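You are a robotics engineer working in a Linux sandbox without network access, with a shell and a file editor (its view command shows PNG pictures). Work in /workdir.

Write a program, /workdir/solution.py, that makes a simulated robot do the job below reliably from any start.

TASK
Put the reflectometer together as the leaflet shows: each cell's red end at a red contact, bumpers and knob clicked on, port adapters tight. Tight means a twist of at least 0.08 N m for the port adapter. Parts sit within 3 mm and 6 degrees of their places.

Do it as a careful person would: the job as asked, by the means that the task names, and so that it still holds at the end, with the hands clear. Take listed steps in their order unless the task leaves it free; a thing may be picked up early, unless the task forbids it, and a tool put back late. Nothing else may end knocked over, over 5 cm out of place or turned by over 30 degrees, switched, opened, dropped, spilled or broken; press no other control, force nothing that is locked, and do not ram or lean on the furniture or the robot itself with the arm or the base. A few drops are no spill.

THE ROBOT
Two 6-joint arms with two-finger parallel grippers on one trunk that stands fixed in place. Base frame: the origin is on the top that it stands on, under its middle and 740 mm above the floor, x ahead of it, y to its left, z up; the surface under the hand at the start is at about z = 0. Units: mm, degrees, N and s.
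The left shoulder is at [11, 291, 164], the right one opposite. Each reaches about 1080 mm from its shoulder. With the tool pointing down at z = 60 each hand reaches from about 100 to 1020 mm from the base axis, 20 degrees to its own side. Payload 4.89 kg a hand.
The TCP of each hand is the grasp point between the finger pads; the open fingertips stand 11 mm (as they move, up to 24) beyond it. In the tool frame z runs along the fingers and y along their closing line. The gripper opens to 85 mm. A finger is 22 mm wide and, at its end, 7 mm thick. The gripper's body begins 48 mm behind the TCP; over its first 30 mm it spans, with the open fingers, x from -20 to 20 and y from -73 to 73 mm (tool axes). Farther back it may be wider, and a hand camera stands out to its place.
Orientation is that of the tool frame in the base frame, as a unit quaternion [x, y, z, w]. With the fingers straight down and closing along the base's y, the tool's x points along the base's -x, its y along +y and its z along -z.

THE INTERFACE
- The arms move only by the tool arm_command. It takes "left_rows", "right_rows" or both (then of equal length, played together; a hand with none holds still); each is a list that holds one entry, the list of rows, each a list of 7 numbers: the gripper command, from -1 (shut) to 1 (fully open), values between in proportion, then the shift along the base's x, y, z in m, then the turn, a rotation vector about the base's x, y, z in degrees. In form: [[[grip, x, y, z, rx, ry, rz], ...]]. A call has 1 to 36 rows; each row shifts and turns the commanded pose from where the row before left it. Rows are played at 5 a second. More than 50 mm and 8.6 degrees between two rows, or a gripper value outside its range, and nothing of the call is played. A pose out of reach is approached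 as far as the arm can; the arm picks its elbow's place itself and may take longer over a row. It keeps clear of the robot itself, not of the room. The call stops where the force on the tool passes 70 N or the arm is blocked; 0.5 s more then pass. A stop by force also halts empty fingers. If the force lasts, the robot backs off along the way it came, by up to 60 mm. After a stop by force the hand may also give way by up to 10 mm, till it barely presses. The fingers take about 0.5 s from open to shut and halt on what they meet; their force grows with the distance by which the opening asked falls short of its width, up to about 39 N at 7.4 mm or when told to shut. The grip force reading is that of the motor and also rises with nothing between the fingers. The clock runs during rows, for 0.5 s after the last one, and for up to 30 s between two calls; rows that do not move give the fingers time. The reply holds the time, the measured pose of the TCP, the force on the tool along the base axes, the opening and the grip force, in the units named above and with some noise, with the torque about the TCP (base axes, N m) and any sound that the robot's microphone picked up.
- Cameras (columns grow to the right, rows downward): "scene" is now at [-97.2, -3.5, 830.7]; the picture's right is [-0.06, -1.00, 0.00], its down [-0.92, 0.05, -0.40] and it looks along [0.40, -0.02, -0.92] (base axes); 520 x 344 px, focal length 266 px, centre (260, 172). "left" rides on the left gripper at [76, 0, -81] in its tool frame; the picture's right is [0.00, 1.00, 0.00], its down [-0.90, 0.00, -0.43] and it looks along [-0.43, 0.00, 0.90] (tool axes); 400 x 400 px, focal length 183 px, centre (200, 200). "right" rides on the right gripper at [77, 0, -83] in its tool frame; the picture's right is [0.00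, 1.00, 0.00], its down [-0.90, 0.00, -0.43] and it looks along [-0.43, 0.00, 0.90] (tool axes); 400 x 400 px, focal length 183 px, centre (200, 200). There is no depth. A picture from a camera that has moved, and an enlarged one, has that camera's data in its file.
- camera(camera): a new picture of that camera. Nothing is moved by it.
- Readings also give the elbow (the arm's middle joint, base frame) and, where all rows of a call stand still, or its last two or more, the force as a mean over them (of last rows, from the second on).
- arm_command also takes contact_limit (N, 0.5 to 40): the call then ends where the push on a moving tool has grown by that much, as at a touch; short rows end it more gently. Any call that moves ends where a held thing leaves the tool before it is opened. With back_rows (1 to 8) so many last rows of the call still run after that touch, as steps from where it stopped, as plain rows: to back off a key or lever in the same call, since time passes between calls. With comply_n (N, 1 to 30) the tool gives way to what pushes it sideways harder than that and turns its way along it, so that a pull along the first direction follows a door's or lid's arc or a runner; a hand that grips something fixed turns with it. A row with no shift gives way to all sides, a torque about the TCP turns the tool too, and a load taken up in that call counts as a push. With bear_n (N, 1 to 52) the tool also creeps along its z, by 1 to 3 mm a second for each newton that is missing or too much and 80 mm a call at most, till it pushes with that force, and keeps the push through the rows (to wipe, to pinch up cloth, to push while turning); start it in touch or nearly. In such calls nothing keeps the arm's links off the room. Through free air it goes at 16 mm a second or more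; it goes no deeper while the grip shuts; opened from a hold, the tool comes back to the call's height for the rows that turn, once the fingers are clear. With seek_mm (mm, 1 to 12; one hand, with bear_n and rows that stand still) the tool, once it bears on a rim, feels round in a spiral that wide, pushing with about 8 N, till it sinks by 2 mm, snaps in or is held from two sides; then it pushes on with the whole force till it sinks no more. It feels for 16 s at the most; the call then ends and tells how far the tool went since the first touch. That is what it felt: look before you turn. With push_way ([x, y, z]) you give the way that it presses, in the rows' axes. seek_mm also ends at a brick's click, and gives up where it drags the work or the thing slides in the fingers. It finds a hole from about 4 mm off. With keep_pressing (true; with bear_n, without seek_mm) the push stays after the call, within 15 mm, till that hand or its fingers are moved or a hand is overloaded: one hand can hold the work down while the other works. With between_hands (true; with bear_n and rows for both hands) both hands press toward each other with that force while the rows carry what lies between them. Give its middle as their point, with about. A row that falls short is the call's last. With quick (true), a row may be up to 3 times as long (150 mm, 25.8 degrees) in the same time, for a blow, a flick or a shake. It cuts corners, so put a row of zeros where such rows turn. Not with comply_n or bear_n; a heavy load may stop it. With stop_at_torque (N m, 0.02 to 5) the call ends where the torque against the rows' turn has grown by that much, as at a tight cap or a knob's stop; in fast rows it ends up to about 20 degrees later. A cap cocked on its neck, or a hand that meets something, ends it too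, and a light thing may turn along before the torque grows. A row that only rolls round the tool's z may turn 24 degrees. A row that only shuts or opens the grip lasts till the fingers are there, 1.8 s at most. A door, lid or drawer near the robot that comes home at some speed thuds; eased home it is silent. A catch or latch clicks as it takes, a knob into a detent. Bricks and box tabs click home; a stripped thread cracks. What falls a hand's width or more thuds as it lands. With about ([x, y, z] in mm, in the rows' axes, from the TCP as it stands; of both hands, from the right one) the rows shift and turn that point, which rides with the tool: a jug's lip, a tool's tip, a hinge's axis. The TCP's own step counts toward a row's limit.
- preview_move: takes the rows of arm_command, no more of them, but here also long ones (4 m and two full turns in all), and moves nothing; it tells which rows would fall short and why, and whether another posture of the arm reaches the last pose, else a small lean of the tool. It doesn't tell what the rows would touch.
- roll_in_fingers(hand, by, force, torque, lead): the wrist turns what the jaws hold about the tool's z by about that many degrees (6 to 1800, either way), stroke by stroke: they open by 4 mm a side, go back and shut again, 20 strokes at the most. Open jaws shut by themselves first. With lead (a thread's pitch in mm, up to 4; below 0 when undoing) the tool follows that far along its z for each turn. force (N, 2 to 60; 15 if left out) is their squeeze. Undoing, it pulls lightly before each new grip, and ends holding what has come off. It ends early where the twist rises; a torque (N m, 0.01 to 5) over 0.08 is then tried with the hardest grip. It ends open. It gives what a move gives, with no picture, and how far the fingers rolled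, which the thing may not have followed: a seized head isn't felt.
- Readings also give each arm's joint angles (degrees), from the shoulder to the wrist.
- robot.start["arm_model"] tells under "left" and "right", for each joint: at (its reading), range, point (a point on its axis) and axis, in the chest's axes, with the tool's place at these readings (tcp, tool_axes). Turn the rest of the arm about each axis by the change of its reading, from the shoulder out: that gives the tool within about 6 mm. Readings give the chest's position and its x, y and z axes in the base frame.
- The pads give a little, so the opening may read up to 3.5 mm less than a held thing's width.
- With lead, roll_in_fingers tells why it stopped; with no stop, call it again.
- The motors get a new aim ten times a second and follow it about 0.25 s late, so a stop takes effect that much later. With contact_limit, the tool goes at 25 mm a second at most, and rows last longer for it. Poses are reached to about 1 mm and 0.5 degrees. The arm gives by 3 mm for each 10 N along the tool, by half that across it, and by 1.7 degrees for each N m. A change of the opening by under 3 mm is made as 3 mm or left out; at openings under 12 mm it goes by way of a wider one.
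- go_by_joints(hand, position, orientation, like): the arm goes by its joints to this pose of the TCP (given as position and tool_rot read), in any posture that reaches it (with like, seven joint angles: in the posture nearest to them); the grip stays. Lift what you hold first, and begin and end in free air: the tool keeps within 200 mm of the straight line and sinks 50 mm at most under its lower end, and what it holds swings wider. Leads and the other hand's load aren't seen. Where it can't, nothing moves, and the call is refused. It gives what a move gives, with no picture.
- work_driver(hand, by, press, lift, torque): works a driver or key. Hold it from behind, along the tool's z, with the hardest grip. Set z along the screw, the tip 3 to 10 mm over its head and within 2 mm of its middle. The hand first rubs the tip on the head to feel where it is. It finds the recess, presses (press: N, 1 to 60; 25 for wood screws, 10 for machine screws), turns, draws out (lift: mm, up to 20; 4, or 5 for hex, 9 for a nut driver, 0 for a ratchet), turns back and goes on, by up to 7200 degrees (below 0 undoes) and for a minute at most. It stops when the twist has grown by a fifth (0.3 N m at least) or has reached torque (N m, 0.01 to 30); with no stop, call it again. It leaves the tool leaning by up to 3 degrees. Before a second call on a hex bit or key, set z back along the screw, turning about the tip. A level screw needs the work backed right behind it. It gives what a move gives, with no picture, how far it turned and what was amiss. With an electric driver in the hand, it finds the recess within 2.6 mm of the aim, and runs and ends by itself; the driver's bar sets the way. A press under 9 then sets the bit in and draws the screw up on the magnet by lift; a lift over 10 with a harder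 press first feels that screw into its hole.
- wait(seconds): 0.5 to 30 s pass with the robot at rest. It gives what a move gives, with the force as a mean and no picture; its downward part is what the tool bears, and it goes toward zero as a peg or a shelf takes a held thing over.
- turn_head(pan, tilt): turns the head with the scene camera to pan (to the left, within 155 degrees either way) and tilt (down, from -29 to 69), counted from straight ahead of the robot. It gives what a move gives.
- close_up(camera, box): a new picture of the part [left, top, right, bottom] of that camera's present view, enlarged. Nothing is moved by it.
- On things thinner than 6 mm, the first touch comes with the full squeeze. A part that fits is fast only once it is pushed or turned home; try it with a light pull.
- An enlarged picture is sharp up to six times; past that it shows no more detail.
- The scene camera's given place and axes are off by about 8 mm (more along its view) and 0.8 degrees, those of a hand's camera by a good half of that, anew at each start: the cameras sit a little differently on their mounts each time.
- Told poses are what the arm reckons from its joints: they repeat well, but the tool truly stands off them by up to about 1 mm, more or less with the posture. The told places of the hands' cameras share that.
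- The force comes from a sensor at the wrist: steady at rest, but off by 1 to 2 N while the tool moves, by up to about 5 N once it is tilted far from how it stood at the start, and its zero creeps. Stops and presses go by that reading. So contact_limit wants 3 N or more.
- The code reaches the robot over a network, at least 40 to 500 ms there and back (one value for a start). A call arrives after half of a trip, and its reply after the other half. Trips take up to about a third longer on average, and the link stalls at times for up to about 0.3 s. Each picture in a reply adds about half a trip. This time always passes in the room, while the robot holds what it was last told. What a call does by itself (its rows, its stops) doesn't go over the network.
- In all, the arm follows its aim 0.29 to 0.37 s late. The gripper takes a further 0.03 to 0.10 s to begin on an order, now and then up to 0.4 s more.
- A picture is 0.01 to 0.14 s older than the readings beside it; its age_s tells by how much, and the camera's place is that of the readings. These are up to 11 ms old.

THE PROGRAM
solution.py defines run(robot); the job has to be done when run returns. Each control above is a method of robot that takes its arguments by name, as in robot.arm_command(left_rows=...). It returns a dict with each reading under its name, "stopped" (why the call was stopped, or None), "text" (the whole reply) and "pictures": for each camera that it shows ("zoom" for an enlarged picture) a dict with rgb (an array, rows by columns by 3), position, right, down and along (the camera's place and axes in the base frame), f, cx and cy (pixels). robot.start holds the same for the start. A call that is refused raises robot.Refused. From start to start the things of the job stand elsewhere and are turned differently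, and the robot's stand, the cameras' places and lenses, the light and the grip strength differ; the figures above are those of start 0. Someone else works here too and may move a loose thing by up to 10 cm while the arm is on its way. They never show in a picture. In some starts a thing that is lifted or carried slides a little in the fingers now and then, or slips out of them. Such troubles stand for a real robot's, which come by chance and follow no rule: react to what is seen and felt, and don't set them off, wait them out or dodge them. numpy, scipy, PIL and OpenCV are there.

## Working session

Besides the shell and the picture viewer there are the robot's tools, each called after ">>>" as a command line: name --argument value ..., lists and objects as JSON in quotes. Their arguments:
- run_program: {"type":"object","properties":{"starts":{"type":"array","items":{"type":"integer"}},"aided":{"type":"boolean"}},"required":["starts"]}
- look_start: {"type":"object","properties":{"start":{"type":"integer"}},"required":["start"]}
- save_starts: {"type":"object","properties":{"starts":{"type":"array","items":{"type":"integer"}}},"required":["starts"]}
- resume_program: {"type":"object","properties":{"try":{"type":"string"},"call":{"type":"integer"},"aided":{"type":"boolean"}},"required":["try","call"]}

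Start 0 reads:
time: 0.0
left_position: [553.9, 90.3, 342.3]
left_tool_rot: [0.0, 1.0, -0.001, 0.0]
left_wrist_force: [0.0, 0.0, 0.0]
left_wrist_torque: [0.0, 0.0, 0.0]
left_opening: 85.1
left_finger_force: 0.0
left_joint angles: [20.7, 11.7, 0.0, 77.7, 89.5, 90.0, 20.7]
left_elbow: [138.0, 383.1, 580.1]
right_position: [535.5, -283.3, 249.9]
right_tool_rot: [0.0, 1.0, 0.0, 0.0]
right_wrist_force: [0.0, 0.0, 0.0]
right_wrist_torque: [0.0, 0.0, 0.0]
right_opening: 85.1
right_finger_force: 0.0
right_joint angles: [0.3, -0.5, 0.0, 104.8, 104.3, 90.0, 0.3]
right_elbow: [55.9, -412.7, 589.0]
chest position: [-0.2, -0.0, 164.0]
chest axes: [[1.0, 0.0, 0.0], [0.0, 1.0, 0.0], [0.0, 0.0, 1.0]]
head pan, tilt: [-3.2, 66.6]
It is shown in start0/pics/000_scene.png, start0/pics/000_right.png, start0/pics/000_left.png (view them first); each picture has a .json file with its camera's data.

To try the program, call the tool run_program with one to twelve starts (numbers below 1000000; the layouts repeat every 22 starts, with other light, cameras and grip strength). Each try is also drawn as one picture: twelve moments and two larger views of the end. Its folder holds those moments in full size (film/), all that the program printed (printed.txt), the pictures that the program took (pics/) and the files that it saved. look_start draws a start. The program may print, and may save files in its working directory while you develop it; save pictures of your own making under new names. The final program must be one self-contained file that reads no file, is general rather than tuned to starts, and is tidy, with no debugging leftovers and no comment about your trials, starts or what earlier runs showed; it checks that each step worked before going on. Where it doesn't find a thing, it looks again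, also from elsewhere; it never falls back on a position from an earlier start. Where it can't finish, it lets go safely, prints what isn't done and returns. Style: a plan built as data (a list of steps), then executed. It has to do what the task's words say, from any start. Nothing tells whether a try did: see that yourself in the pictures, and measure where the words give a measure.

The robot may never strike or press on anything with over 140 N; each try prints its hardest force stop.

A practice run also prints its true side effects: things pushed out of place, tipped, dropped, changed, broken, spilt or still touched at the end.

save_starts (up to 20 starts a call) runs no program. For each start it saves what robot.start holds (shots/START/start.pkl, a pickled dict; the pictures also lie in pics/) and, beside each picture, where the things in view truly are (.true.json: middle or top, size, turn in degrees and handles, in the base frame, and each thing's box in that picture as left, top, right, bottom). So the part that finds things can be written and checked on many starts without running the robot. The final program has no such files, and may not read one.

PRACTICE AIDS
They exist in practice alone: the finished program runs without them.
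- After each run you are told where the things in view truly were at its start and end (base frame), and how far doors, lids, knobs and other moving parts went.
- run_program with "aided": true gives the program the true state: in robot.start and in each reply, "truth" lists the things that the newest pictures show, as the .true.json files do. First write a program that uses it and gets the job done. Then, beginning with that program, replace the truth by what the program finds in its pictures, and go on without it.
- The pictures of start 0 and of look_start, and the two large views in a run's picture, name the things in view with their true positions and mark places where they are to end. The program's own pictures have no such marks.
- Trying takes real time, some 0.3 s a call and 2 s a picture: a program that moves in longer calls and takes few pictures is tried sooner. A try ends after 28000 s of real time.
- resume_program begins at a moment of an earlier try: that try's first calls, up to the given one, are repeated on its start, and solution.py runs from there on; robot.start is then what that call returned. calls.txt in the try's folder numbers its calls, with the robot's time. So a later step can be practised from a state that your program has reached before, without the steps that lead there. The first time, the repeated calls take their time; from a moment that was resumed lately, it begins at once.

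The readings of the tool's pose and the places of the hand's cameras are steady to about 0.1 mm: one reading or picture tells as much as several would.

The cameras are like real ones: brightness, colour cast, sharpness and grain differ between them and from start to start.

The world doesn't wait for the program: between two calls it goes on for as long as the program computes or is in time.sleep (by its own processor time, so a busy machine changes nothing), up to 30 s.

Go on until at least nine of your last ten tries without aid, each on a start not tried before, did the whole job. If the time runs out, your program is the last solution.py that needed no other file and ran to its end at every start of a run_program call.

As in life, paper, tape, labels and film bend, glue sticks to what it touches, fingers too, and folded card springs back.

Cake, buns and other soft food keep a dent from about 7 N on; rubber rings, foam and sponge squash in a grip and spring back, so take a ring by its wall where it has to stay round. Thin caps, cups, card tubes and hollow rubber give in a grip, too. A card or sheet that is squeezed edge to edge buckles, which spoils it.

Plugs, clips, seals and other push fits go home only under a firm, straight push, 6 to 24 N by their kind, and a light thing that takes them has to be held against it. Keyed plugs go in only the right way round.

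```bash
cd /workdir; ls -laR . | head -50; cat start0/pics/*.json; nproc; free -g; python3 -V
```

```text
.:
total 16
drwxr-xr-x  4 agent agent 4096 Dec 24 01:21 .
drwxr-xr-x 22 root  root  4096 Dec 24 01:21 ..
drwxr-xr-x  2 agent agent 4096 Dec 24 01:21 pics
drwxr-xr-x  3 agent agent 4096 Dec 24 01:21 start0

./pics:
total 8
drwxr-xr-x 2 agent agent 4096 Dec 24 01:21 .
drwxr-xr-x 4 agent agent 4096 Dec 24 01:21 ..

./start0:
total 12
drwxr-xr-x 3 agent agent 4096 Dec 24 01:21 .
drwxr-xr-x 4 agent agent 4096 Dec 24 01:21 ..
drwxr-xr-x 2 agent agent 4096 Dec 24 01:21 pics

./start0/pics:
total 668
drwxr-xr-x 2 agent agent   4096 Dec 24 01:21 .
drwxr-xr-x 3 agent agent   4096 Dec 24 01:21 ..
-rw-r--r-- 1 agent agent    193 Jan  1  1970 000_left.json
-rw-r--r-- 1 agent agent 216578 Jan  1  1970 000_left.png
-rw-r--r-- 1 agent agent    191 Jan  1  1970 000_right.json
-rw-r--r-- 1 agent agent 193634 Jan  1  1970 000_right.png
-rw-r--r-- 1 agent agent    194 Jan  1  1970 000_scene.json
-rw-r--r-- 1 agent agent 246720 Jan  1  1970 000_scene.png
{"position": [478.5, 91.1, 423.3], "right": [0.0007, 1.0, -0.0009], "down": [0.9026, -0.0003, 0.4304], "along": [0.4304, -0.0011, -0.9026], "f": 183.1, "cx": 200.0, "cy": 200.0, "age_s": 0.033}{"position": [458.1, -283.2, 332.6], "right": [0.0007, 1.0, 0.0003], "down": [0.9029, -0.0008, 0.4298], "along": [0.4298, -0.0, -0.9029], "f": 183.1, "cx": 200.0, "cy": 200.0, "age_s": 0.021}{"position": [-97.2, -3.5, 830.7], "right": [-0.0558, -0.9984, 0.0], "down": [-0.9162, 0.0512, -0.3974], "along": [0.3968, -0.0222, -0.9176], "f": 266.1, "cx": 260.0, "cy": 172.0, "age_s": 0.02}2
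               total        used        free      shared  buff/cache   available
Mem:               3           0           3           0           0           3
Swap:              0           0           0
Python 3.13.15
```

View /workdir/start0/pics/000_scene.png

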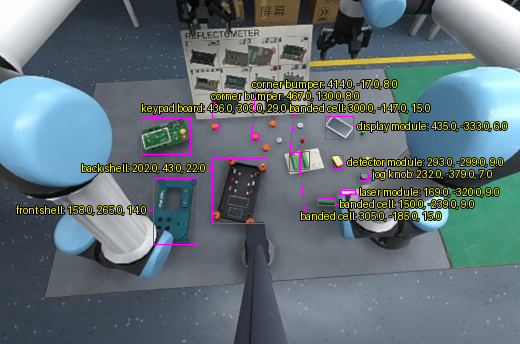

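View /workdir/start0/pics/000_right.png

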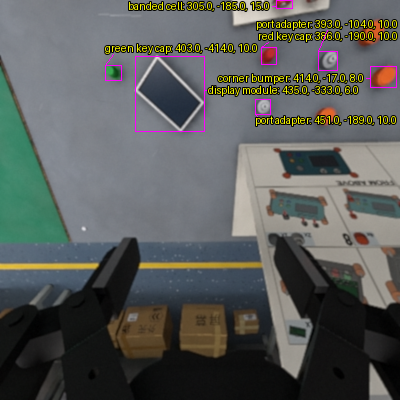

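View /workdir/start0/pics/000_left.png

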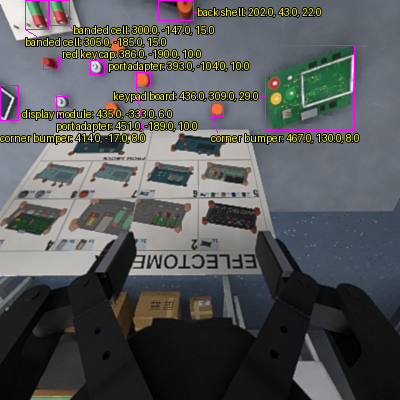

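>>> save_starts --starts '[0,1,2,3,4,5,6,7,8,9]'

```text
shots/0: start.pkl, pics/000_scene.true.json, pics/000_right.true.json, pics/000_left.true.json
shots/1: start.pkl, pics/000_scene.true.json, pics/000_right.true.json, pics/000_left.true.json
shots/2: start.pkl, pics/000_scene.true.json, pics/000_right.true.json, pics/000_left.true.json
start 3: the simulator could not run this start; take another
shots/4: start.pkl, pics/000_scene.true.json, pics/000_right.true.json, pics/000_left.true.json
shots/5: start.pkl, pics/000_scene.true.json, pics/000_right.true.json, pics/000_left.true.json
shots/6: start.pkl, pics/000_scene.true.json, pics/000_right.true.json, pics/000_left.true.json
shots/7: start.pkl, pics/000_scene.true.json, pics/000_right.true.json, pics/000_left.true.json
shots/8: start.pkl, pics/000_scene.true.json, pics/000_right.true.json, pics/000_left.true.json
shots/9: start.pkl, pics/000_scene.true.json, pics/000_right.true.json, pics/000_left.true.json
```

>>> look_start --start 1

```text
time: 0.0
left_position: [408.8, 526.2, 338.8]
left_tool_rot: [0.0, 1.0, 0.001, 0.0]
left_wrist_force: [0.0, 0.0, 0.0]
left_wrist_torque: [0.0, 0.0, 0.0]
left_opening: 85.1
left_finger_force: 0.0
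left_joint angles: [-38.5, -21.0, 0.0, 108.1, 87.2, 90.1, -38.4]
left_elbow: [-55.0, 320.2, 560.9]
right_position: [385.9, 47.4, 297.5]
right_tool_rot: [0.0, 1.0, 0.0, 0.0]
right_wrist_force: [0.0, 0.0, 0.0]
right_wrist_torque: [0.0, 0.0, 0.0]
right_opening: 85.1
right_finger_force: 0.1
right_joint angles: [41.5, 8.7, 0.0, 87.9, 96.6, 90.0, 41.5]
right_elbow: [103.1, -372.2, 583.9]
chest position: [0.1, -0.1, 164.0]
chest axes: [[1.0, 0.0, 0.0], [0.0, 1.0, 0.0], [0.0, 0.0, 1.0]]
head pan, tilt: [15.8, 63.9]
pictures: runs/002_start1/pics/000_scene.png, runs/002_start1/pics/000_right.png, runs/002_start1/pics/000_left.png
```

```bash
cd /workdir; cat shots/0/pics/000_scene.true.json; echo; python3 -c "
import pickle
s=pickle.load(open('shots/0/start.pkl','rb'))
for k,v in s.items():
    if k!='pictures': print(k,':',v)
for k,v in s['pictures'].items(): print(k,{a:(b.shape if a=='rgb' else b) for a,b in v.items()})
"; pip list 2>/dev/null
```

```text
{"time_s": 0.0, "things": [{"name": "back shell", "centre": [202.0, 43.0, 22.0], "size": [220.0, 136.0, 44.0], "yaw": 164.0, "tilt": 0, "foot_top_z": [0.0, 44.0], "box": [212, 158, 267, 223]}, {"name": "banded cell", "centre": [300.0, -147.0, 15.0], "size": [18.0, 65.0, 18.0], "yaw": -83.0, "tilt": 3, "foot_top_z": [6.0, 25.0], "box": [289, 152, 299, 171]}, {"name": "banded cell", "centre": [305.0, -185.0, 15.0], "size": [18.0, 65.0, 18.0], "yaw": -83.0, "tilt": 3, "foot_top_z": [6.0, 25.0], "box": [300, 151, 309, 169]}, {"name": "banded cell", "centre": [150.0, -239.0, 9.0], "size": [18.0, 65.0, 18.0], "yaw": 170.0, "tilt": 0, "foot_top_z": [0.0, 18.0], "box": [317, 198, 335, 205]}, {"name": "laser module", "centre": [169.0, -320.0, 9.0], "size": [26.0, 60.0, 17.0], "yaw": 176.0, "tilt": 0, "foot_top_z": [0.0, 17.0], "box":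 [340, 190, 355, 194]}, {"name": "detector module", "centre": [293.0, -299.0, 9.0], "size": [22.0, 38.0, 17.0], "yaw": -69.0, "tilt": 0, "foot_top_z": [0.0, 17.0], "box": [331, 155, 343, 168]}, {"name": "keypad board", "centre": [436.0, 309.0, 29.0], "size": [160.0, 100.0, 26.0], "yaw": -73.0, "tilt": 0, "foot_top_z": [16.0, 42.0], "box": [141, 118, 190, 154]}, {"name": "display module", "centre": [435.0, -333.0, 6.0], "size": [88.0, 56.0, 11.0], "yaw": 48.0, "tilt": 0, "foot_top_z": [0.0, 11.0], "box": [325, 116, 353, 139]}, {"name": "green key cap", "centre": [403.0, -414.0, 10.0], "size": [18.0, 18.0, 19.0], "yaw": -30.0, "tilt": 0, "foot_top_z": [0.0, 19.0]}, {"name": "red key cap", "centre": [386.0, -190.0, 10.0], "size": [18.0, 18.0, 19.0], "yaw": 68.0, "tilt": 0, "foot_top_z": [0.0, 19.0]}, {"name": "front shell", "centre": [158.0, 265.0, 14.0], "size": [218.0, 134.0, 28.0], "yaw": 175.0, "tilt": 0, "foot_top_z": [0.0, 28.0], "box": [153, 178, 197, 244]}, {"name": "jog knob", "centre": [232.0, -379.0, 7.0], "size": [24.0, 24.0, 14.0], "yaw": 58.0, "tilt": 0, "foot_top_z": [0.0, 15.0], "box": [359, 173, 368, 180]}, {"name": "port adapter", "centre": [393.0, -104.0, 10.0], "size": [20.0, 20.0, 19.0], "yaw": -17.0, "tilt": 0, "foot_top_z": [0.0, 19.0]}, {"name": "port adapter", "centre": [451.0, -189.0, 10.0], "size": [20.0, 20.0, 19.0], "yaw": 155.0, "tilt": 0, "foot_top_z": [0.0, 19.0]}, {"name": "corner bumper", "centre": [467.0, 130.0, 8.0], "size": [24.0, 24.0, 16.0], "yaw": 145.0, "tilt": 0, "foot_top_z": [0.0, 16.0], "box": [211, 123, 218, 131]}, {"name": "corner bumper", "centre": [414.0, -17.0, 8.0], "size": [24.0, 24.0, 16.0], "yaw": -177.0, "tilt": 0, "foot_top_z": [0.0, 16.0], "box": [252, 133, 258, 141]}]}
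stopped : None
text : time: 0.0
left_position: [553.9, 90.3, 342.3]
left_tool_rot: [0.0, 1.0, -0.001, 0.0]
left_wrist_force: [0.0, 0.0, 0.0]
left_wrist_torque: [0.0, 0.0, 0.0]
left_opening: 85.1
left_finger_force: 0.0
left_joint angles: [20.7, 11.7, 0.0, 77.7, 89.5, 90.0, 20.7]
left_elbow: [138.0, 383.1, 580.1]
right_position: [535.5, -283.3, 249.9]
right_tool_rot: [0.0, 1.0, 0.0, 0.0]
right_wrist_force: [0.0, 0.0, 0.0]
right_wrist_torque: [0.0, 0.0, 0.0]
right_opening: 85.1
right_finger_force: 0.0
right_joint angles: [0.3, -0.5, 0.0, 104.8, 104.3, 90.0, 0.3]
right_elbow: [55.9, -412.7, 589.0]
chest position: [-0.2, -0.0, 164.0]
chest axes: [[1.0, 0.0, 0.0], [0.0, 1.0, 0.0], [0.0, 0.0, 1.0]]
head pan, tilt: [-3.2, 66.6]
time : 0.0
left_position : [553.9, 90.3, 342.3]
left_tool_rot : [0.0, 1.0, -0.001, 0.0]
left_wrist_force : [0.0, 0.0, 0.0]
left_wrist_torque : [0.0, 0.0, 0.0]
left_opening : 85.1
left_finger_force : 0.0
left_joint angles : [20.7, 11.7, 0.0, 77.7, 89.5, 90.0, 20.7]
left_elbow : [138.0, 383.1, 580.1]
right_position : [535.5, -283.3, 249.9]
right_tool_rot : [0.0, 1.0, 0.0, 0.0]
right_wrist_force : [0.0, 0.0, 0.0]
right_wrist_torque : [0.0, 0.0, 0.0]
right_opening : 85.1
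right_finger_force : 0.0
right_joint angles : [0.3, -0.5, 0.0, 104.8, 104.3, 90.0, 0.3]
right_elbow : [55.9, -412.7, 589.0]
chest position : [-0.2, -0.0, 164.0]
chest axes : [[1.0, 0.0, 0.0], [0.0, 1.0, 0.0], [0.0, 0.0, 1.0]]
head pan, tilt : [-3.2, 66.6]
arm_model : {'left': {'at': [20.66, 11.69, 0.0, 77.73, 89.49, 89.97, 20.66], 'range': [[-170.0, 170.0], [-95.0, 112.0], [0.0, 0.0], [2.0, 164.0], [-66.0, 273.0], [-170.0, 170.0], [-175.0, 175.0]], 'point': [[60.0, 420.0, 0.0], [11.3, 290.9, 0.0], [11.3, 290.9, 0.0], [138.1, 383.1, 416.2], [504.9, 244.8, 420.2], [460.1, 125.9, 420.2], [553.7, 90.6, 320.3]], 'axis': [[0.0, 0.0, -1.0], [0.3528, 0.9357, 0.0], [0.0, 0.0, 0.0], [0.3528, 0.9357, 0.0], [-0.3528, -0.9357, 0.0], [0.9357, -0.3528, 0.0011], [-0.0008, 0.0009, 1.0]], 'slides': [False, False, False, False, False, False, False], 'tcp': [553.9, 90.5, 178.2], 'tool_axes': [[-1.0, -0.0001, -0.0008], [-0.0001, 1.0, -0.0009], [0.0008, -0.0009, -1.0]]}, 'right': {'at': [0.33, -0.47, 0.0, 104.81, 104.33, 89.99, 0.33], 'range': [[-170.0, 170.0], [-95.0, 112.0], [0.0, 0.0], [2.0, 164.0], [-66.0, 273.0], [-170.0, 170.0], [-175.0, 175.0]], 'point': [[60.0, -420.0, 0.0], [59.2, -282.0, 0.0], [59.2, -282.0, 0.0], [56.4, -413.0, 425.0], [436.2, -410.8, 328.0], [435.5, -283.8, 328.0], [535.5, -283.2, 228.0]], 'axis': [[0.0, 0.0, 1.0], [-0.0058, 1.0, 0.0], [0.0, 0.0, 0.0], [-0.0058, 1.0, 0.0], [0.0058, -1.0, 0.0], [-1.0, -0.0058, 0.0], [0.0, 0.0002, -1.0]], 'slides': [False, False, False, False, False, False, False], 'tcp': [535.5, -283.2, 85.9], 'tool_axes': [[-1.0, -0.0001, 0.0], [-0.0001, 1.0, 0.0002], [0.0, 0.0002, -1.0]]}}
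scene {'position': array([-97.2,  -3.5, 830.7]), 'right': array([-0.0558, -0.9984,  0.    ]), 'down': array([-0.9162,  0.0512, -0.3974]), 'along': array([ 0.3968, -0.0222, -0.9176]), 'f': 266.1, 'cx': 260.0, 'cy': 172.0, 'age_s': 0.02, 'rgb': (344, 520, 3)}
right {'position': array([ 458.1, -283.2,  332.6]), 'right': array([7.e-04, 1.e+00, 3.e-04]), 'down': array([ 9.029e-01, -8.000e-04,  4.298e-01]), 'along': array([ 0.4298, -0.    , -0.9029]), 'f': 183.1, 'cx': 200.0, 'cy': 200.0, 'age_s': 0.021, 'rgb': (400, 400, 3)}
left {'position': array([478.5,  91.1, 423.3]), 'right': array([ 7.e-04,  1.e+00, -9.e-04]), 'down': array([ 9.026e-01, -3.000e-04,  4.304e-01]), 'along': array([ 0.4304, -0.0011, -0.9026]), 'f': 183.1, 'cx': 200.0, 'cy': 200.0, 'age_s': 0.033, 'rgb': (400, 400, 3)}
```

View /workdir/runs/002_start1/pics/000_scene.png

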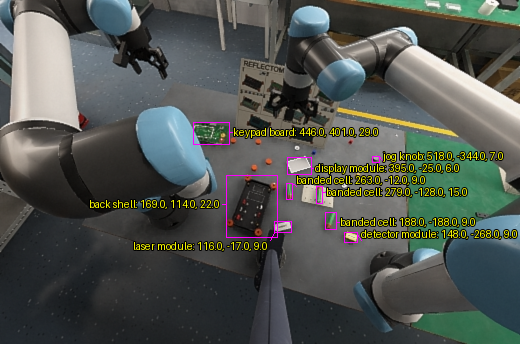

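```bash
cd /workdir; cat > solution.py <<'E'
import numpy as np, pickle
def run(robot):
    s=robot.start
    def rows(p0,p1,n):
        d=(np.array(p1)-np.array(p0))/n/1000
        return [[[1,*d.tolist(),0,0,0]]*n]
    r=robot.arm_command(left_rows=rows(s['left_position'],[450,560,340],14),right_rows=rows(s['right_position'],[450,-560,340],14))
    print(r['text']); print(r['pictures'].keys())
    r=robot.camera(camera='scene')
    print(r['text'])
    r=robot.close_up(camera='scene',box=[175,20,320,125])
    print(r['text']); print({a:(b.shape if a=='rgb' else b) for a,b in r['pictures']['zoom'].items()})
    for box in ([180,30,255,80],[240,30,315,80],[180,62,255,122],[240,62,315,122],[135,105,225,165],[135,170,255,250],[200,150,320,230],[230,100,320,160],[300,105,390,165],[280,140,385,210]):
        r=robot.close_up(camera='scene',box=box)
E
```

```text
(no output)
```

>>> run_program --starts '[0]' --aided true

```text
start 0: the program ran to its end; ended at 10 s after 13 calls; force stops 0; side effects: none; picture: runs/003_start0/film.png
truly, at the start (base frame, mm): back shell middle [202.0, 43.0, 22.0], turned 164.0 degrees; banded cell middle [300.0, -147.0, 15.0], turned -83.0 degrees; banded cell middle [305.0, -185.0, 15.0], turned -83.0 degrees; banded cell middle [150.0, -239.0, 9.0], turned 170.0 degrees; laser module middle [169.0, -320.0, 9.0], turned 176.0 degrees; detector module middle [293.0, -299.0, 9.0], turned -69.0 degrees; keypad board middle [436.0, 309.0, 29.0], turned -73.0 degrees; display module middle [435.0, -333.0, 6.0], turned 48.0 degrees; green key cap middle [403.0, -414.0, 10.0], turned -30.0 degrees; red key cap middle [386.0, -190.0, 10.0], turned 68.0 degrees; front shell middle [158.0, 265.0, 14.0], turned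 175.0 degrees; jog knob middle [232.0, -379.0, 7.0], turned 58.0 degrees; port adapter middle [393.0, -104.0, 10.0], turned -17.0 degrees; port adapter middle [451.0, -189.0, 10.0], turned 155.0 degrees; corner bumper middle [467.0, 130.0, 8.0], turned 145.0 degrees; corner bumper middle [414.0, -17.0, 8.0], turned -177.0 degrees
truly, at the end (base frame, mm): back shell middle [202.0, 43.0, 22.0], turned 164.0 degrees; banded cell middle [300.0, -147.0, 15.0], turned -83.0 degrees; banded cell middle [305.0, -185.0, 15.0], turned -83.0 degrees; banded cell middle [150.0, -239.0, 9.0], turned 170.0 degrees; laser module middle [169.0, -320.0, 9.0], turned 176.0 degrees; detector module middle [293.0, -299.0, 9.0], turned -69.0 degrees; keypad board middle [436.0, 309.0, 29.0], turned -73.0 degrees; display module middle [435.0, -333.0, 6.0], turned 48.0 degrees; green key cap middle [403.0, -414.0, 10.0], turned -30.0 degrees; yellow key cap middle [293.0, -404.0, 10.0], turned -36.0 degrees; blue key cap middle [253.0, -467.0, 10.0], turned 172.0 degrees; red key cap middle [386.0, -190.0, 10.0], turned 68.0 degrees; front shell middle [158.0, 265.0, 14.0], turned 175.0 degrees; jog knob middle [232.0, -379.0, 7.0], turned 58.0 degrees; port adapter middle [393.0, -104.0, 10.0], turned -17.0 degrees; port adapter middle [451.0, -189.0, 10.0], turned 155.0 degrees
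time: 3.7
left_position: [449.7, 559.8, 339.3]
left_tool_rot: [0.0, 1.0, -0.002, 0.001]
left_wrist_force: [-0.1, -0.2, 0.0]
left_wrist_torque: [0.01, -0.01, 0.0]
left_opening: 85.1
left_finger_force: 0.2
left_joint angles: [-38.7, -13.7, 0.0, 103.0, 89.4, 89.8, -38.7]
left_elbow: [-13.9, 352.2, 576.8]
right_position: [449.6, -560.4, 339.0]
right_tool_rot: [0.0, 1.0, 0.001, 0.001]
right_wrist_force: [-0.3, 0.0, 0.9]
right_wrist_torque: [0.01, -0.03, -0.01]
right_opening: 85.1
right_finger_force: 0.0
right_joint angles: [-38.8, -13.6, 0.0, 103.0, 89.4, 89.9, -38.8]
right_elbow: [-14.0, -352.2, 577.1]
left joints allow a turn about the tool's z of: [130.0, -210.0]
right joints allow a turn about the tool's z of: [210.0, -130.0]
chest position: [-0.2, -0.0, 164.0]
chest axes: [[1.0, 0.0, 0.0], [0.0, 1.0, 0.0], [0.0, 0.0, 1.0]]
head pan, tilt: [-3.2, 66.6]
dict_keys([])
taken
3.28 times; it has an f, cx and cy of its own
{'position': array([-97.2,  -3.5, 830.7]), 'right': array([-0.0558, -0.9984,  0.    ]), 'down': array([-0.9162,  0.0512, -0.3974]), 'along': array([ 0.3968, -0.0222, -0.9176]), 'f': 871.7, 'cx': 301.0, 'cy': 498.0, 'age_s': 0.048, 'rgb': (344, 520, 3)}
```

```bash
cd /workdir; ls -R runs/003_start0; cat runs/003_start0/calls.txt; mkdir -p tmp; cat > mont.py <<'E'
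import sys
from PIL import Image
def mont(files,out,cols=2,scale=1.0):
    ims=[Image.open(f).convert('RGB') for f in files]
    ims=[i.resize((int(i.width*scale),int(i.height*scale)),Image.LANCZOS) for i in ims]
    w=max(i.width for i in ims);h=max(i.height for i in ims)
    rows=(len(ims)+cols-1)//cols
    M=Image.new('RGB',(w*cols,h*rows))
    for k,i in enumerate(ims): M.paste(i,((k%cols)*w,(k//cols)*h))
    M.save(out)
if __name__=='__main__':
    mont(sys.argv[4:],sys.argv[1],int(sys.argv[2]),float(sys.argv[3]))
E
ls runs/003_start0/pics/*zoom.png
```

```text
runs/003_start0:
calls.txt
film
film.png
pics
printed.txt
solution.py

runs/003_start0/film:
00_0s.png
01_0s.png
02_4s.png
03_4s.png
04_4s.png
05_4s.png
06_9s.png
07_9s.png
08_9s.png
09_9s.png
10_10s.png
11_10s.png

runs/003_start0/pics:
000_left.json
000_left.png
000_right.json
000_right.png
000_scene.json
000_scene.png
002_scene.json
002_scene.png
003_zoom.json
003_zoom.png
004_zoom.json
004_zoom.png
005_zoom.json
005_zoom.png
006_zoom.json
006_zoom.png
007_zoom.json
007_zoom.png
008_zoom.json
008_zoom.png
009_zoom.json
009_zoom.png
010_zoom.json
010_zoom.png
011_zoom.json
011_zoom.png
012_zoom.json
012_zoom.png
014_zoom.json
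014_zoom.png
1 3.7 s arm_command
2 4.0 s camera
3 4.5 s close_up
4 5.0 s close_up
5 5.6 s close_up
6 6.1 s close_up
7 6.6 s close_up
8 7.2 s close_up
9 7.7 s close_up
10 8.2 s close_up
11 8.7 s close_up
12 9.2 s close_up
13 9.8 s close_up
runs/003_start0/pics/003_zoom.png
runs/003_start0/pics/004_zoom.png
runs/003_start0/pics/005_zoom.png
runs/003_start0/pics/006_zoom.png
runs/003_start0/pics/007_zoom.png
runs/003_start0/pics/008_zoom.png
runs/003_start0/pics/009_zoom.png
runs/003_start0/pics/010_zoom.png
runs/003_start0/pics/011_zoom.png
runs/003_start0/pics/012_zoom.png
runs/003_start0/pics/014_zoom.png
```

View /workdir/runs/003_start0/film.png

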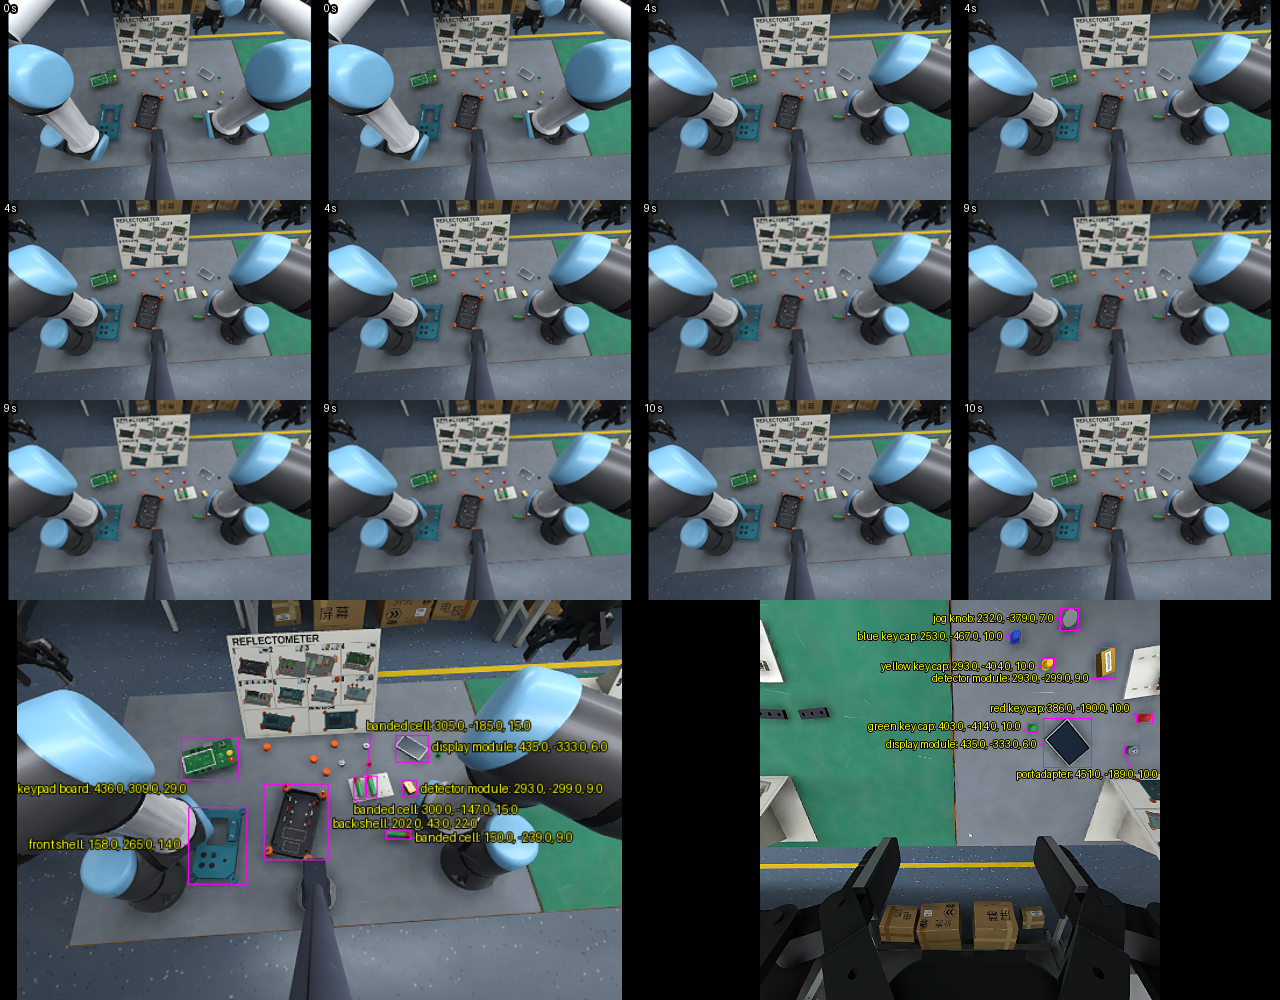

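```bash
cd /workdir; P=runs/003_start0/pics; python3 mont.py tmp/a.png 2 1.5 $P/004_zoom.png $P/005_zoom.png $P/006_zoom.png $P/007_zoom.png; python3 mont.py tmp/b.png 3 1.0 $P/008_zoom.png $P/009_zoom.png $P/010_zoom.png $P/011_zoom.png $P/012_zoom.png $P/014_zoom.png
```

```text
(no output)
```

View /workdir/tmp/a.png

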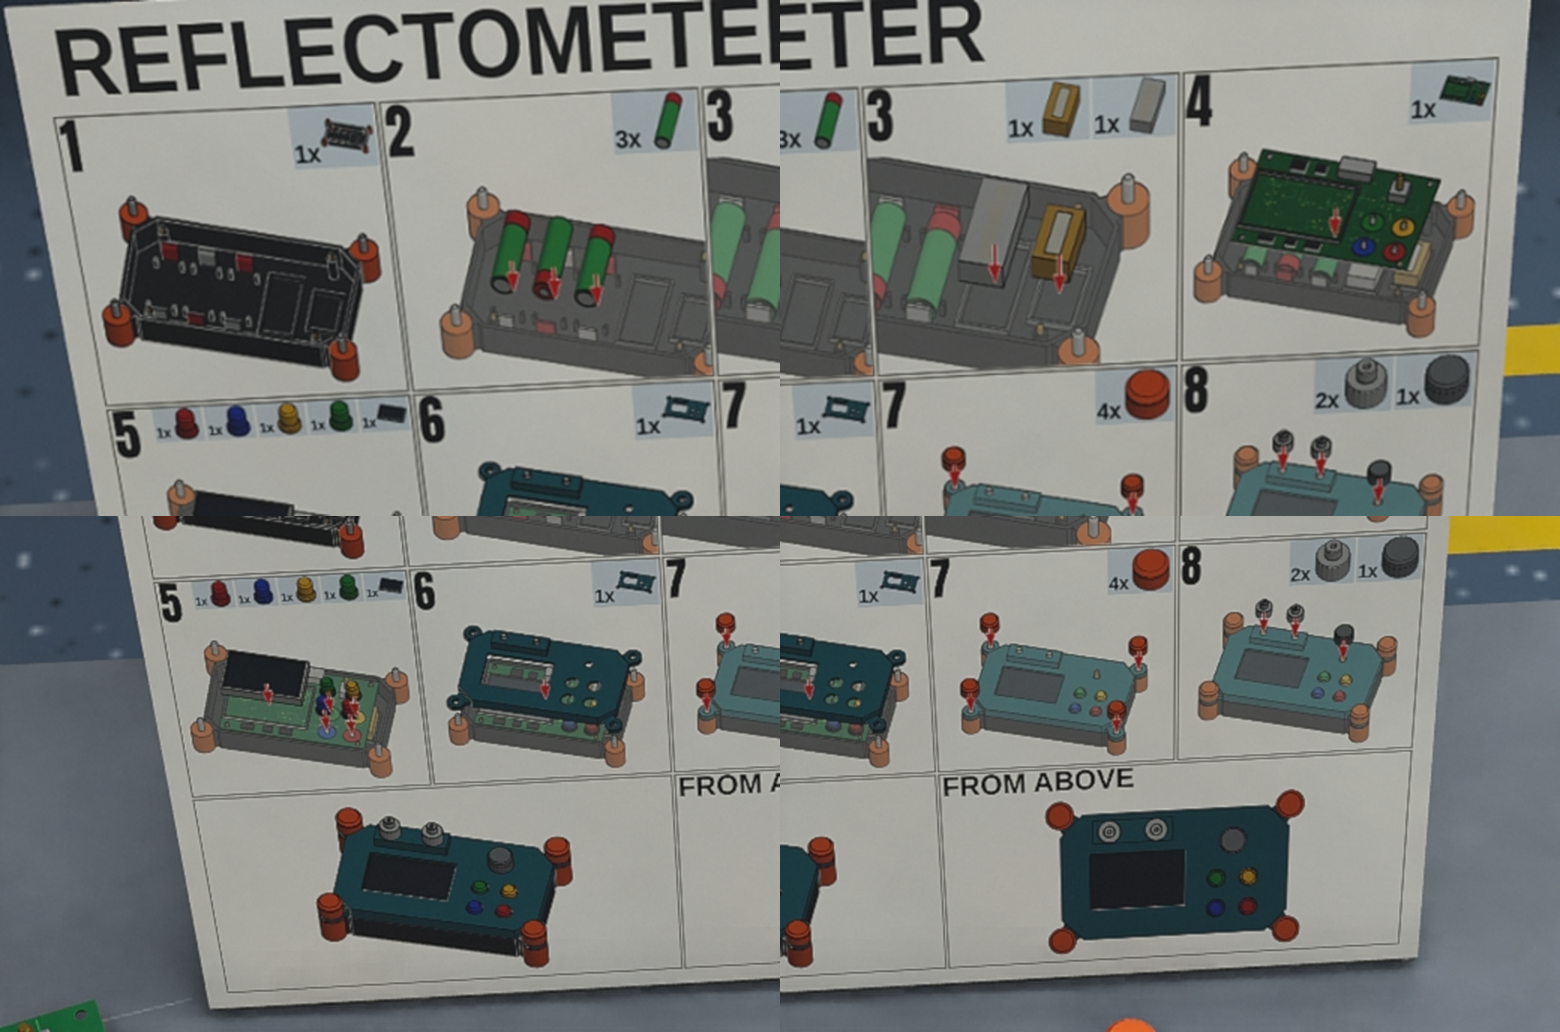

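View /workdir/tmp/b.png

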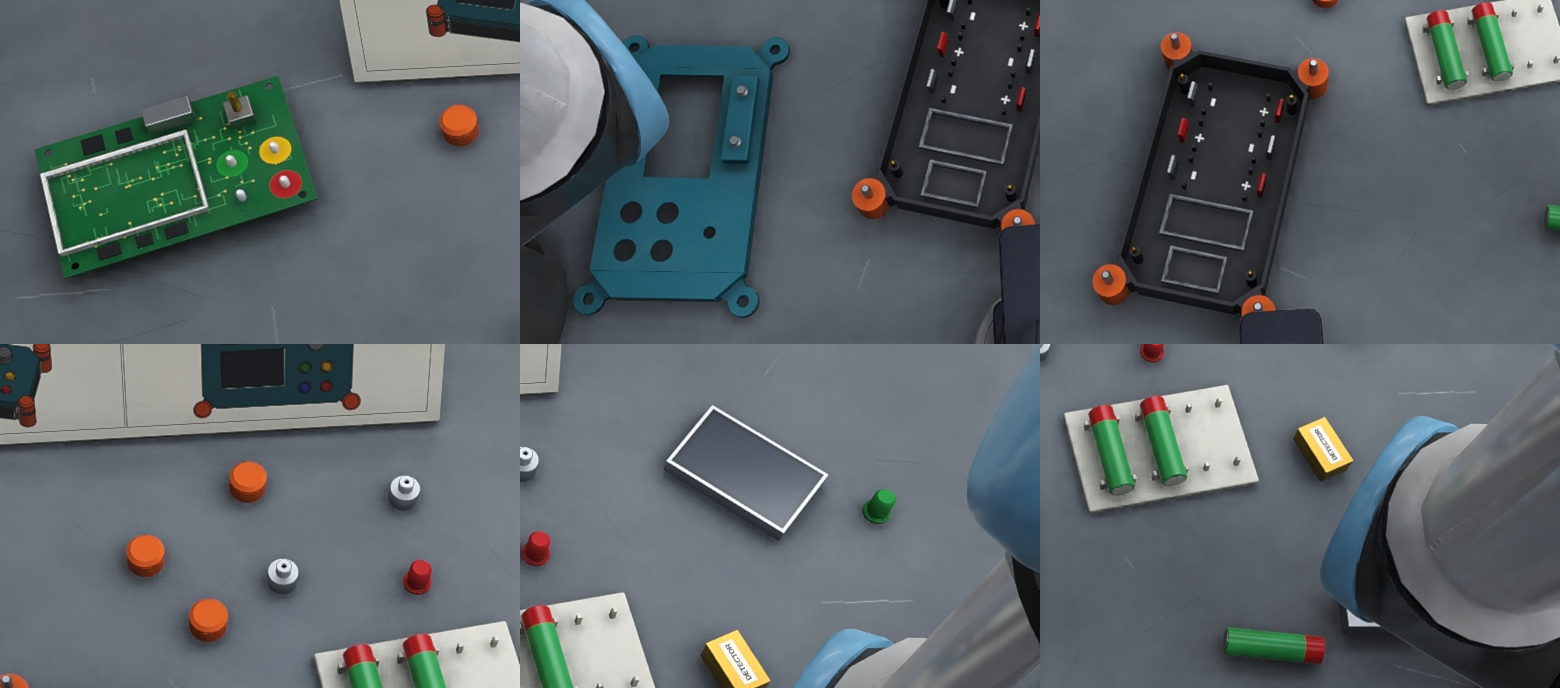

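```bash
cd /workdir; python3 - <<'E'
import json,glob
for s in [0,1,2,4,5,6,7,8,9]:
    seen={}
    for f in glob.glob(f'shots/{s}/pics/*.true.json'):
        for t in json.load(open(f))['things']:
            seen[(t['name'],tuple(t['centre']))]=t
    print('start',s)
    print('; '.join(f"{k[0]} {[int(x) for x in k[1]]} {[int(x) for x in t['size']]} {int(t['yaw'])}" + (f" tilt{t['tilt']}" if t['tilt'] else '')+ ''.join(f' {a}={b}' for a,b in t.items() if a not in('name','centre','size','yaw','tilt','foot_top_z','box')) for k,t in sorted(seen.items())))
E
python3 mont.py tmp/a.png 3 1.0 shots/{0,1,2,4,5,6,7,8,9}/pics/000_scene.png
```

```text
start 0
back shell [202, 43, 22] [220, 136, 44] 164; banded cell [150, -239, 9] [18, 65, 18] 170; banded cell [300, -147, 15] [18, 65, 18] -83 tilt3; banded cell [305, -185, 15] [18, 65, 18] -83 tilt3; corner bumper [414, -17, 8] [24, 24, 16] -177; corner bumper [467, 130, 8] [24, 24, 16] 145; detector module [293, -299, 9] [22, 38, 17] -69; display module [435, -333, 6] [88, 56, 11] 48; front shell [158, 265, 14] [218, 134, 28] 175; green key cap [403, -414, 10] [18, 18, 19] -30; jog knob [232, -379, 7] [24, 24, 14] 58; keypad board [436, 309, 29] [160, 100, 26] -73; laser module [169, -320, 9] [26, 60, 17] 176; port adapter [393, -104, 10] [20, 20, 19] -17; port adapter [451, -189, 10] [20, 20, 19] 155; red key cap [386, -190, 10] [18, 18, 19] 68
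start 1
back shell [169, 114, 22] [220, 136, 44] -3; banded cell [188, -188, 9] [18, 65, 18] 78; banded cell [263, -12, 9] [18, 65, 18] 108; banded cell [279, -128, 15] [18, 65, 18] -87 tilt3; blue key cap [474, -79, 10] [18, 18, 19] 164; detector module [148, -268, 9] [22, 38, 17] -7; display module [395, -25, 6] [88, 56, 11] 124; front shell [224, 436, 14] [218, 134, 28] -67; green key cap [442, -185, 10] [18, 18, 19] -171; jog knob [518, -344, 7] [24, 24, 14] 68; keypad board [446, 401, 29] [160, 100, 26] -84; laser module [116, -17, 9] [26, 60, 17] 28; port adapter [349, -223, 10] [20, 20, 19] -117; port adapter [476, -3, 10] [20, 20, 19] -172; red key cap [578, -232, 10] [18, 18, 19] 119; yellow key cap [411, -274, 10] [18, 18, 19] -47
start 2
back shell [263, 20, 22] [220, 136, 44] -80; banded cell [175, -140, 9] [18, 65, 18] 136 tilt75; banded cell [284, -128, 9] [18, 65, 18] -93; banded cell [299, -331, 9] [18, 65, 18] 151; blue key cap [318, -490, 10] [18, 18, 19] 54; detector module [328, -439, 9] [22, 38, 17] 158; display module [370, -183, 6] [88, 56, 11] 93; front shell [221, 282, 14] [218, 134, 28] 1; green key cap [394, -301, 10] [18, 18, 19] 94; jog knob [449, -255, 7] [24, 24, 14] 106; keypad board [503, 325, 29] [160, 100, 26] -145; laser module [474, -372, 9] [26, 60, 17] 102; port adapter [357, -352, 10] [20, 20, 19] -116; port adapter [454, -193, 10] [20, 20, 19] -93; red key cap [463, -305, 10] [18, 18, 19] -137; yellow key cap [453, -145, 10] [18, 18, 19] 46
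start 4
back shell [214, 96, 22] [220, 136, 44] 178; banded cell [141, -179, 9] [18, 65, 18] 29 tilt156; banded cell [200, -37, 15] [18, 65, 18] -56 tilt3; banded cell [222, -69, 15] [18, 65, 18] -56 tilt3; blue key cap [380, 161, 10] [18, 18, 19] -65; detector module [373, -211, 9] [22, 38, 17] -59; display module [344, -50, 6] [88, 56, 11] -93; front shell [265, 360, 14] [218, 134, 28] 4; green key cap [551, -268, 10] [18, 18, 19] 32; jog knob [366, -129, 7] [24, 24, 14] 114; keypad board [502, 394, 29] [160, 100, 26] 90; laser module [159, -263, 9] [26, 60, 17] -79; port adapter [280, -177, 10] [20, 20, 19] -120; port adapter [480, -283, 10] [20, 20, 19] -144; red key cap [537, -201, 10] [18, 18, 19] 146; yellow key cap [317, -284, 10] [18, 18, 19] 178
start 5
back shell [310, 22, 22] [220, 136, 44] -91; banded cell [240, -236, 15] [18, 65, 18] -94 tilt3; banded cell [246, -160, 15] [18, 65, 18] -94 tilt3; banded cell [361, -144, 9] [18, 65, 18] -175; blue key cap [407, 95, 10] [18, 18, 19] -80; corner bumper [414, 177, 8] [24, 24, 16] 92; corner bumper [451, 71, 8] [24, 24, 16] -101; corner bumper [472, 28, 8] [24, 24, 16] -6; detector module [292, -367, 9] [22, 38, 17] -162; display module [159, 5, 6] [88, 56, 11] 16; front shell [248, 340, 14] [218, 134, 28] -127; green key cap [477, -110, 10] [18, 18, 19] -101; keypad board [490, 354, 25] [160, 100, 26] -157 tilt9; laser module [379, -345, 9] [26, 60, 17] 63; port adapter [440, -225, 10] [20, 20, 19] -83; port adapter [458, -275, 10] [20, 20, 19] -61
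start 6
back shell [295, -80, 22] [220, 136, 44] -90; banded cell [160, -168, 9] [18, 65, 18] -171; banded cell [366, -291, 9] [18, 65, 18] -175 tilt27; corner bumper [399, 15, 8] [24, 24, 16] -175; corner bumper [401, -148, 8] [24, 24, 16] 132; corner bumper [402, -214, 8] [24, 24, 16] -52; corner bumper [443, -33, 8] [24, 24, 16] -17; display module [550, -383, 6] [88, 56, 11] -76; front shell [87, 188, 14] [218, 134, 28] -131; jog knob [403, -424, 7] [24, 24, 14] 43; keypad board [361, 193, 29] [160, 100, 26] -79; laser module [461, -241, 9] [26, 60, 17] 156; port adapter [311, -435, 10] [20, 20, 19] 164; port adapter [384, -270, 10] [20, 20, 19] -94; red key cap [72, -215, 10] [18, 18, 19] 129; yellow key cap [403, -326, 10] [18, 18, 19] -86
start 7
back shell [309, 26, 22] [220, 136, 44] -92; banded cell [59, -123, 9] [18, 65, 18] -171; banded cell [98, -216, 9] [18, 65, 18] 97; banded cell [319, -180, 15] [18, 65, 18] -91 tilt3; blue key cap [460, -118, 10] [18, 18, 19] 117; corner bumper [325, 191, 8] [24, 24, 16] -89; corner bumper [415, 88, 8] [24, 24, 16] -100; detector module [238, -301, 9] [22, 38, 17] -33; display module [123, 18, 6] [88, 56, 11] -35; front shell [195, 300, 14] [218, 134, 28] 87; green key cap [535, -315, 10] [18, 18, 19] 105; jog knob [504, -384, 7] [24, 24, 14] 89; keypad board [528, 319, 29] [160, 100, 26] 37; laser module [447, -400, 9] [26, 60, 17] 164; port adapter [406, -112, 10] [20, 20, 19] 180; port adapter [458, -234, 10] [20, 20, 19] -46
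start 8
back shell [284, -61, 22] [220, 136, 44] -88; banded cell [97, -215, 9] [18, 65, 18] -114; banded cell [271, -232, 15] [18, 65, 18] -117; banded cell [280, -331, 15] [18, 65, 18] -90 tilt3; corner bumper [389, -248, 8] [24, 24, 16] -88; corner bumper [403, -137, 8] [24, 24, 16] -107; detector module [407, -293, 9] [22, 38, 17] 94; display module [108, -76, 6] [88, 56, 11] -81; front shell [141, 208, 14] [218, 134, 28] 26; jog knob [410, -532, 7] [24, 24, 14] 114; keypad board [437, 23, 29] [160, 100, 26] 93; laser module [502, -408, 9] [26, 60, 17] 165; leaflet [604, -110, 133] [420, 193, 265] -90; port adapter [403, -341, 10] [20, 20, 19] -134; port adapter [435, -230, 10] [20, 20, 19] 149; yellow key cap [367, -400, 10] [18, 18, 19] 110
start 9
back shell [244, -89, 22] [220, 136, 44] -176; banded cell [243, -271, 15] [18, 65, 18] -83 tilt3; banded cell [350, -303, 9] [18, 65, 18] 116; corner bumper [342, 46, 8] [24, 24, 16] 28; corner bumper [412, -189, 8] [24, 24, 16] -88; corner bumper [442, 77, 8] [24, 24, 16] -40; detector module [334, -460, 9] [22, 38, 17] -113; display module [505, -420, 6] [88, 56, 11] -100; front shell [233, 236, 14] [218, 134, 28] 129; green key cap [323, -248, 10] [18, 18, 19] -18; jog knob [397, -431, 7] [24, 24, 14] -144; keypad board [483, 226, 26] [160, 100, 26] -30 tilt8; laser module [337, -379, 9] [26, 60, 17] 12; port adapter [469, -291, 10] [20, 20, 19] 30; port adapter [473, -231, 10] [20, 20, 19] -4; yellow key cap [488, -512, 10] [18, 18, 19] 28
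```

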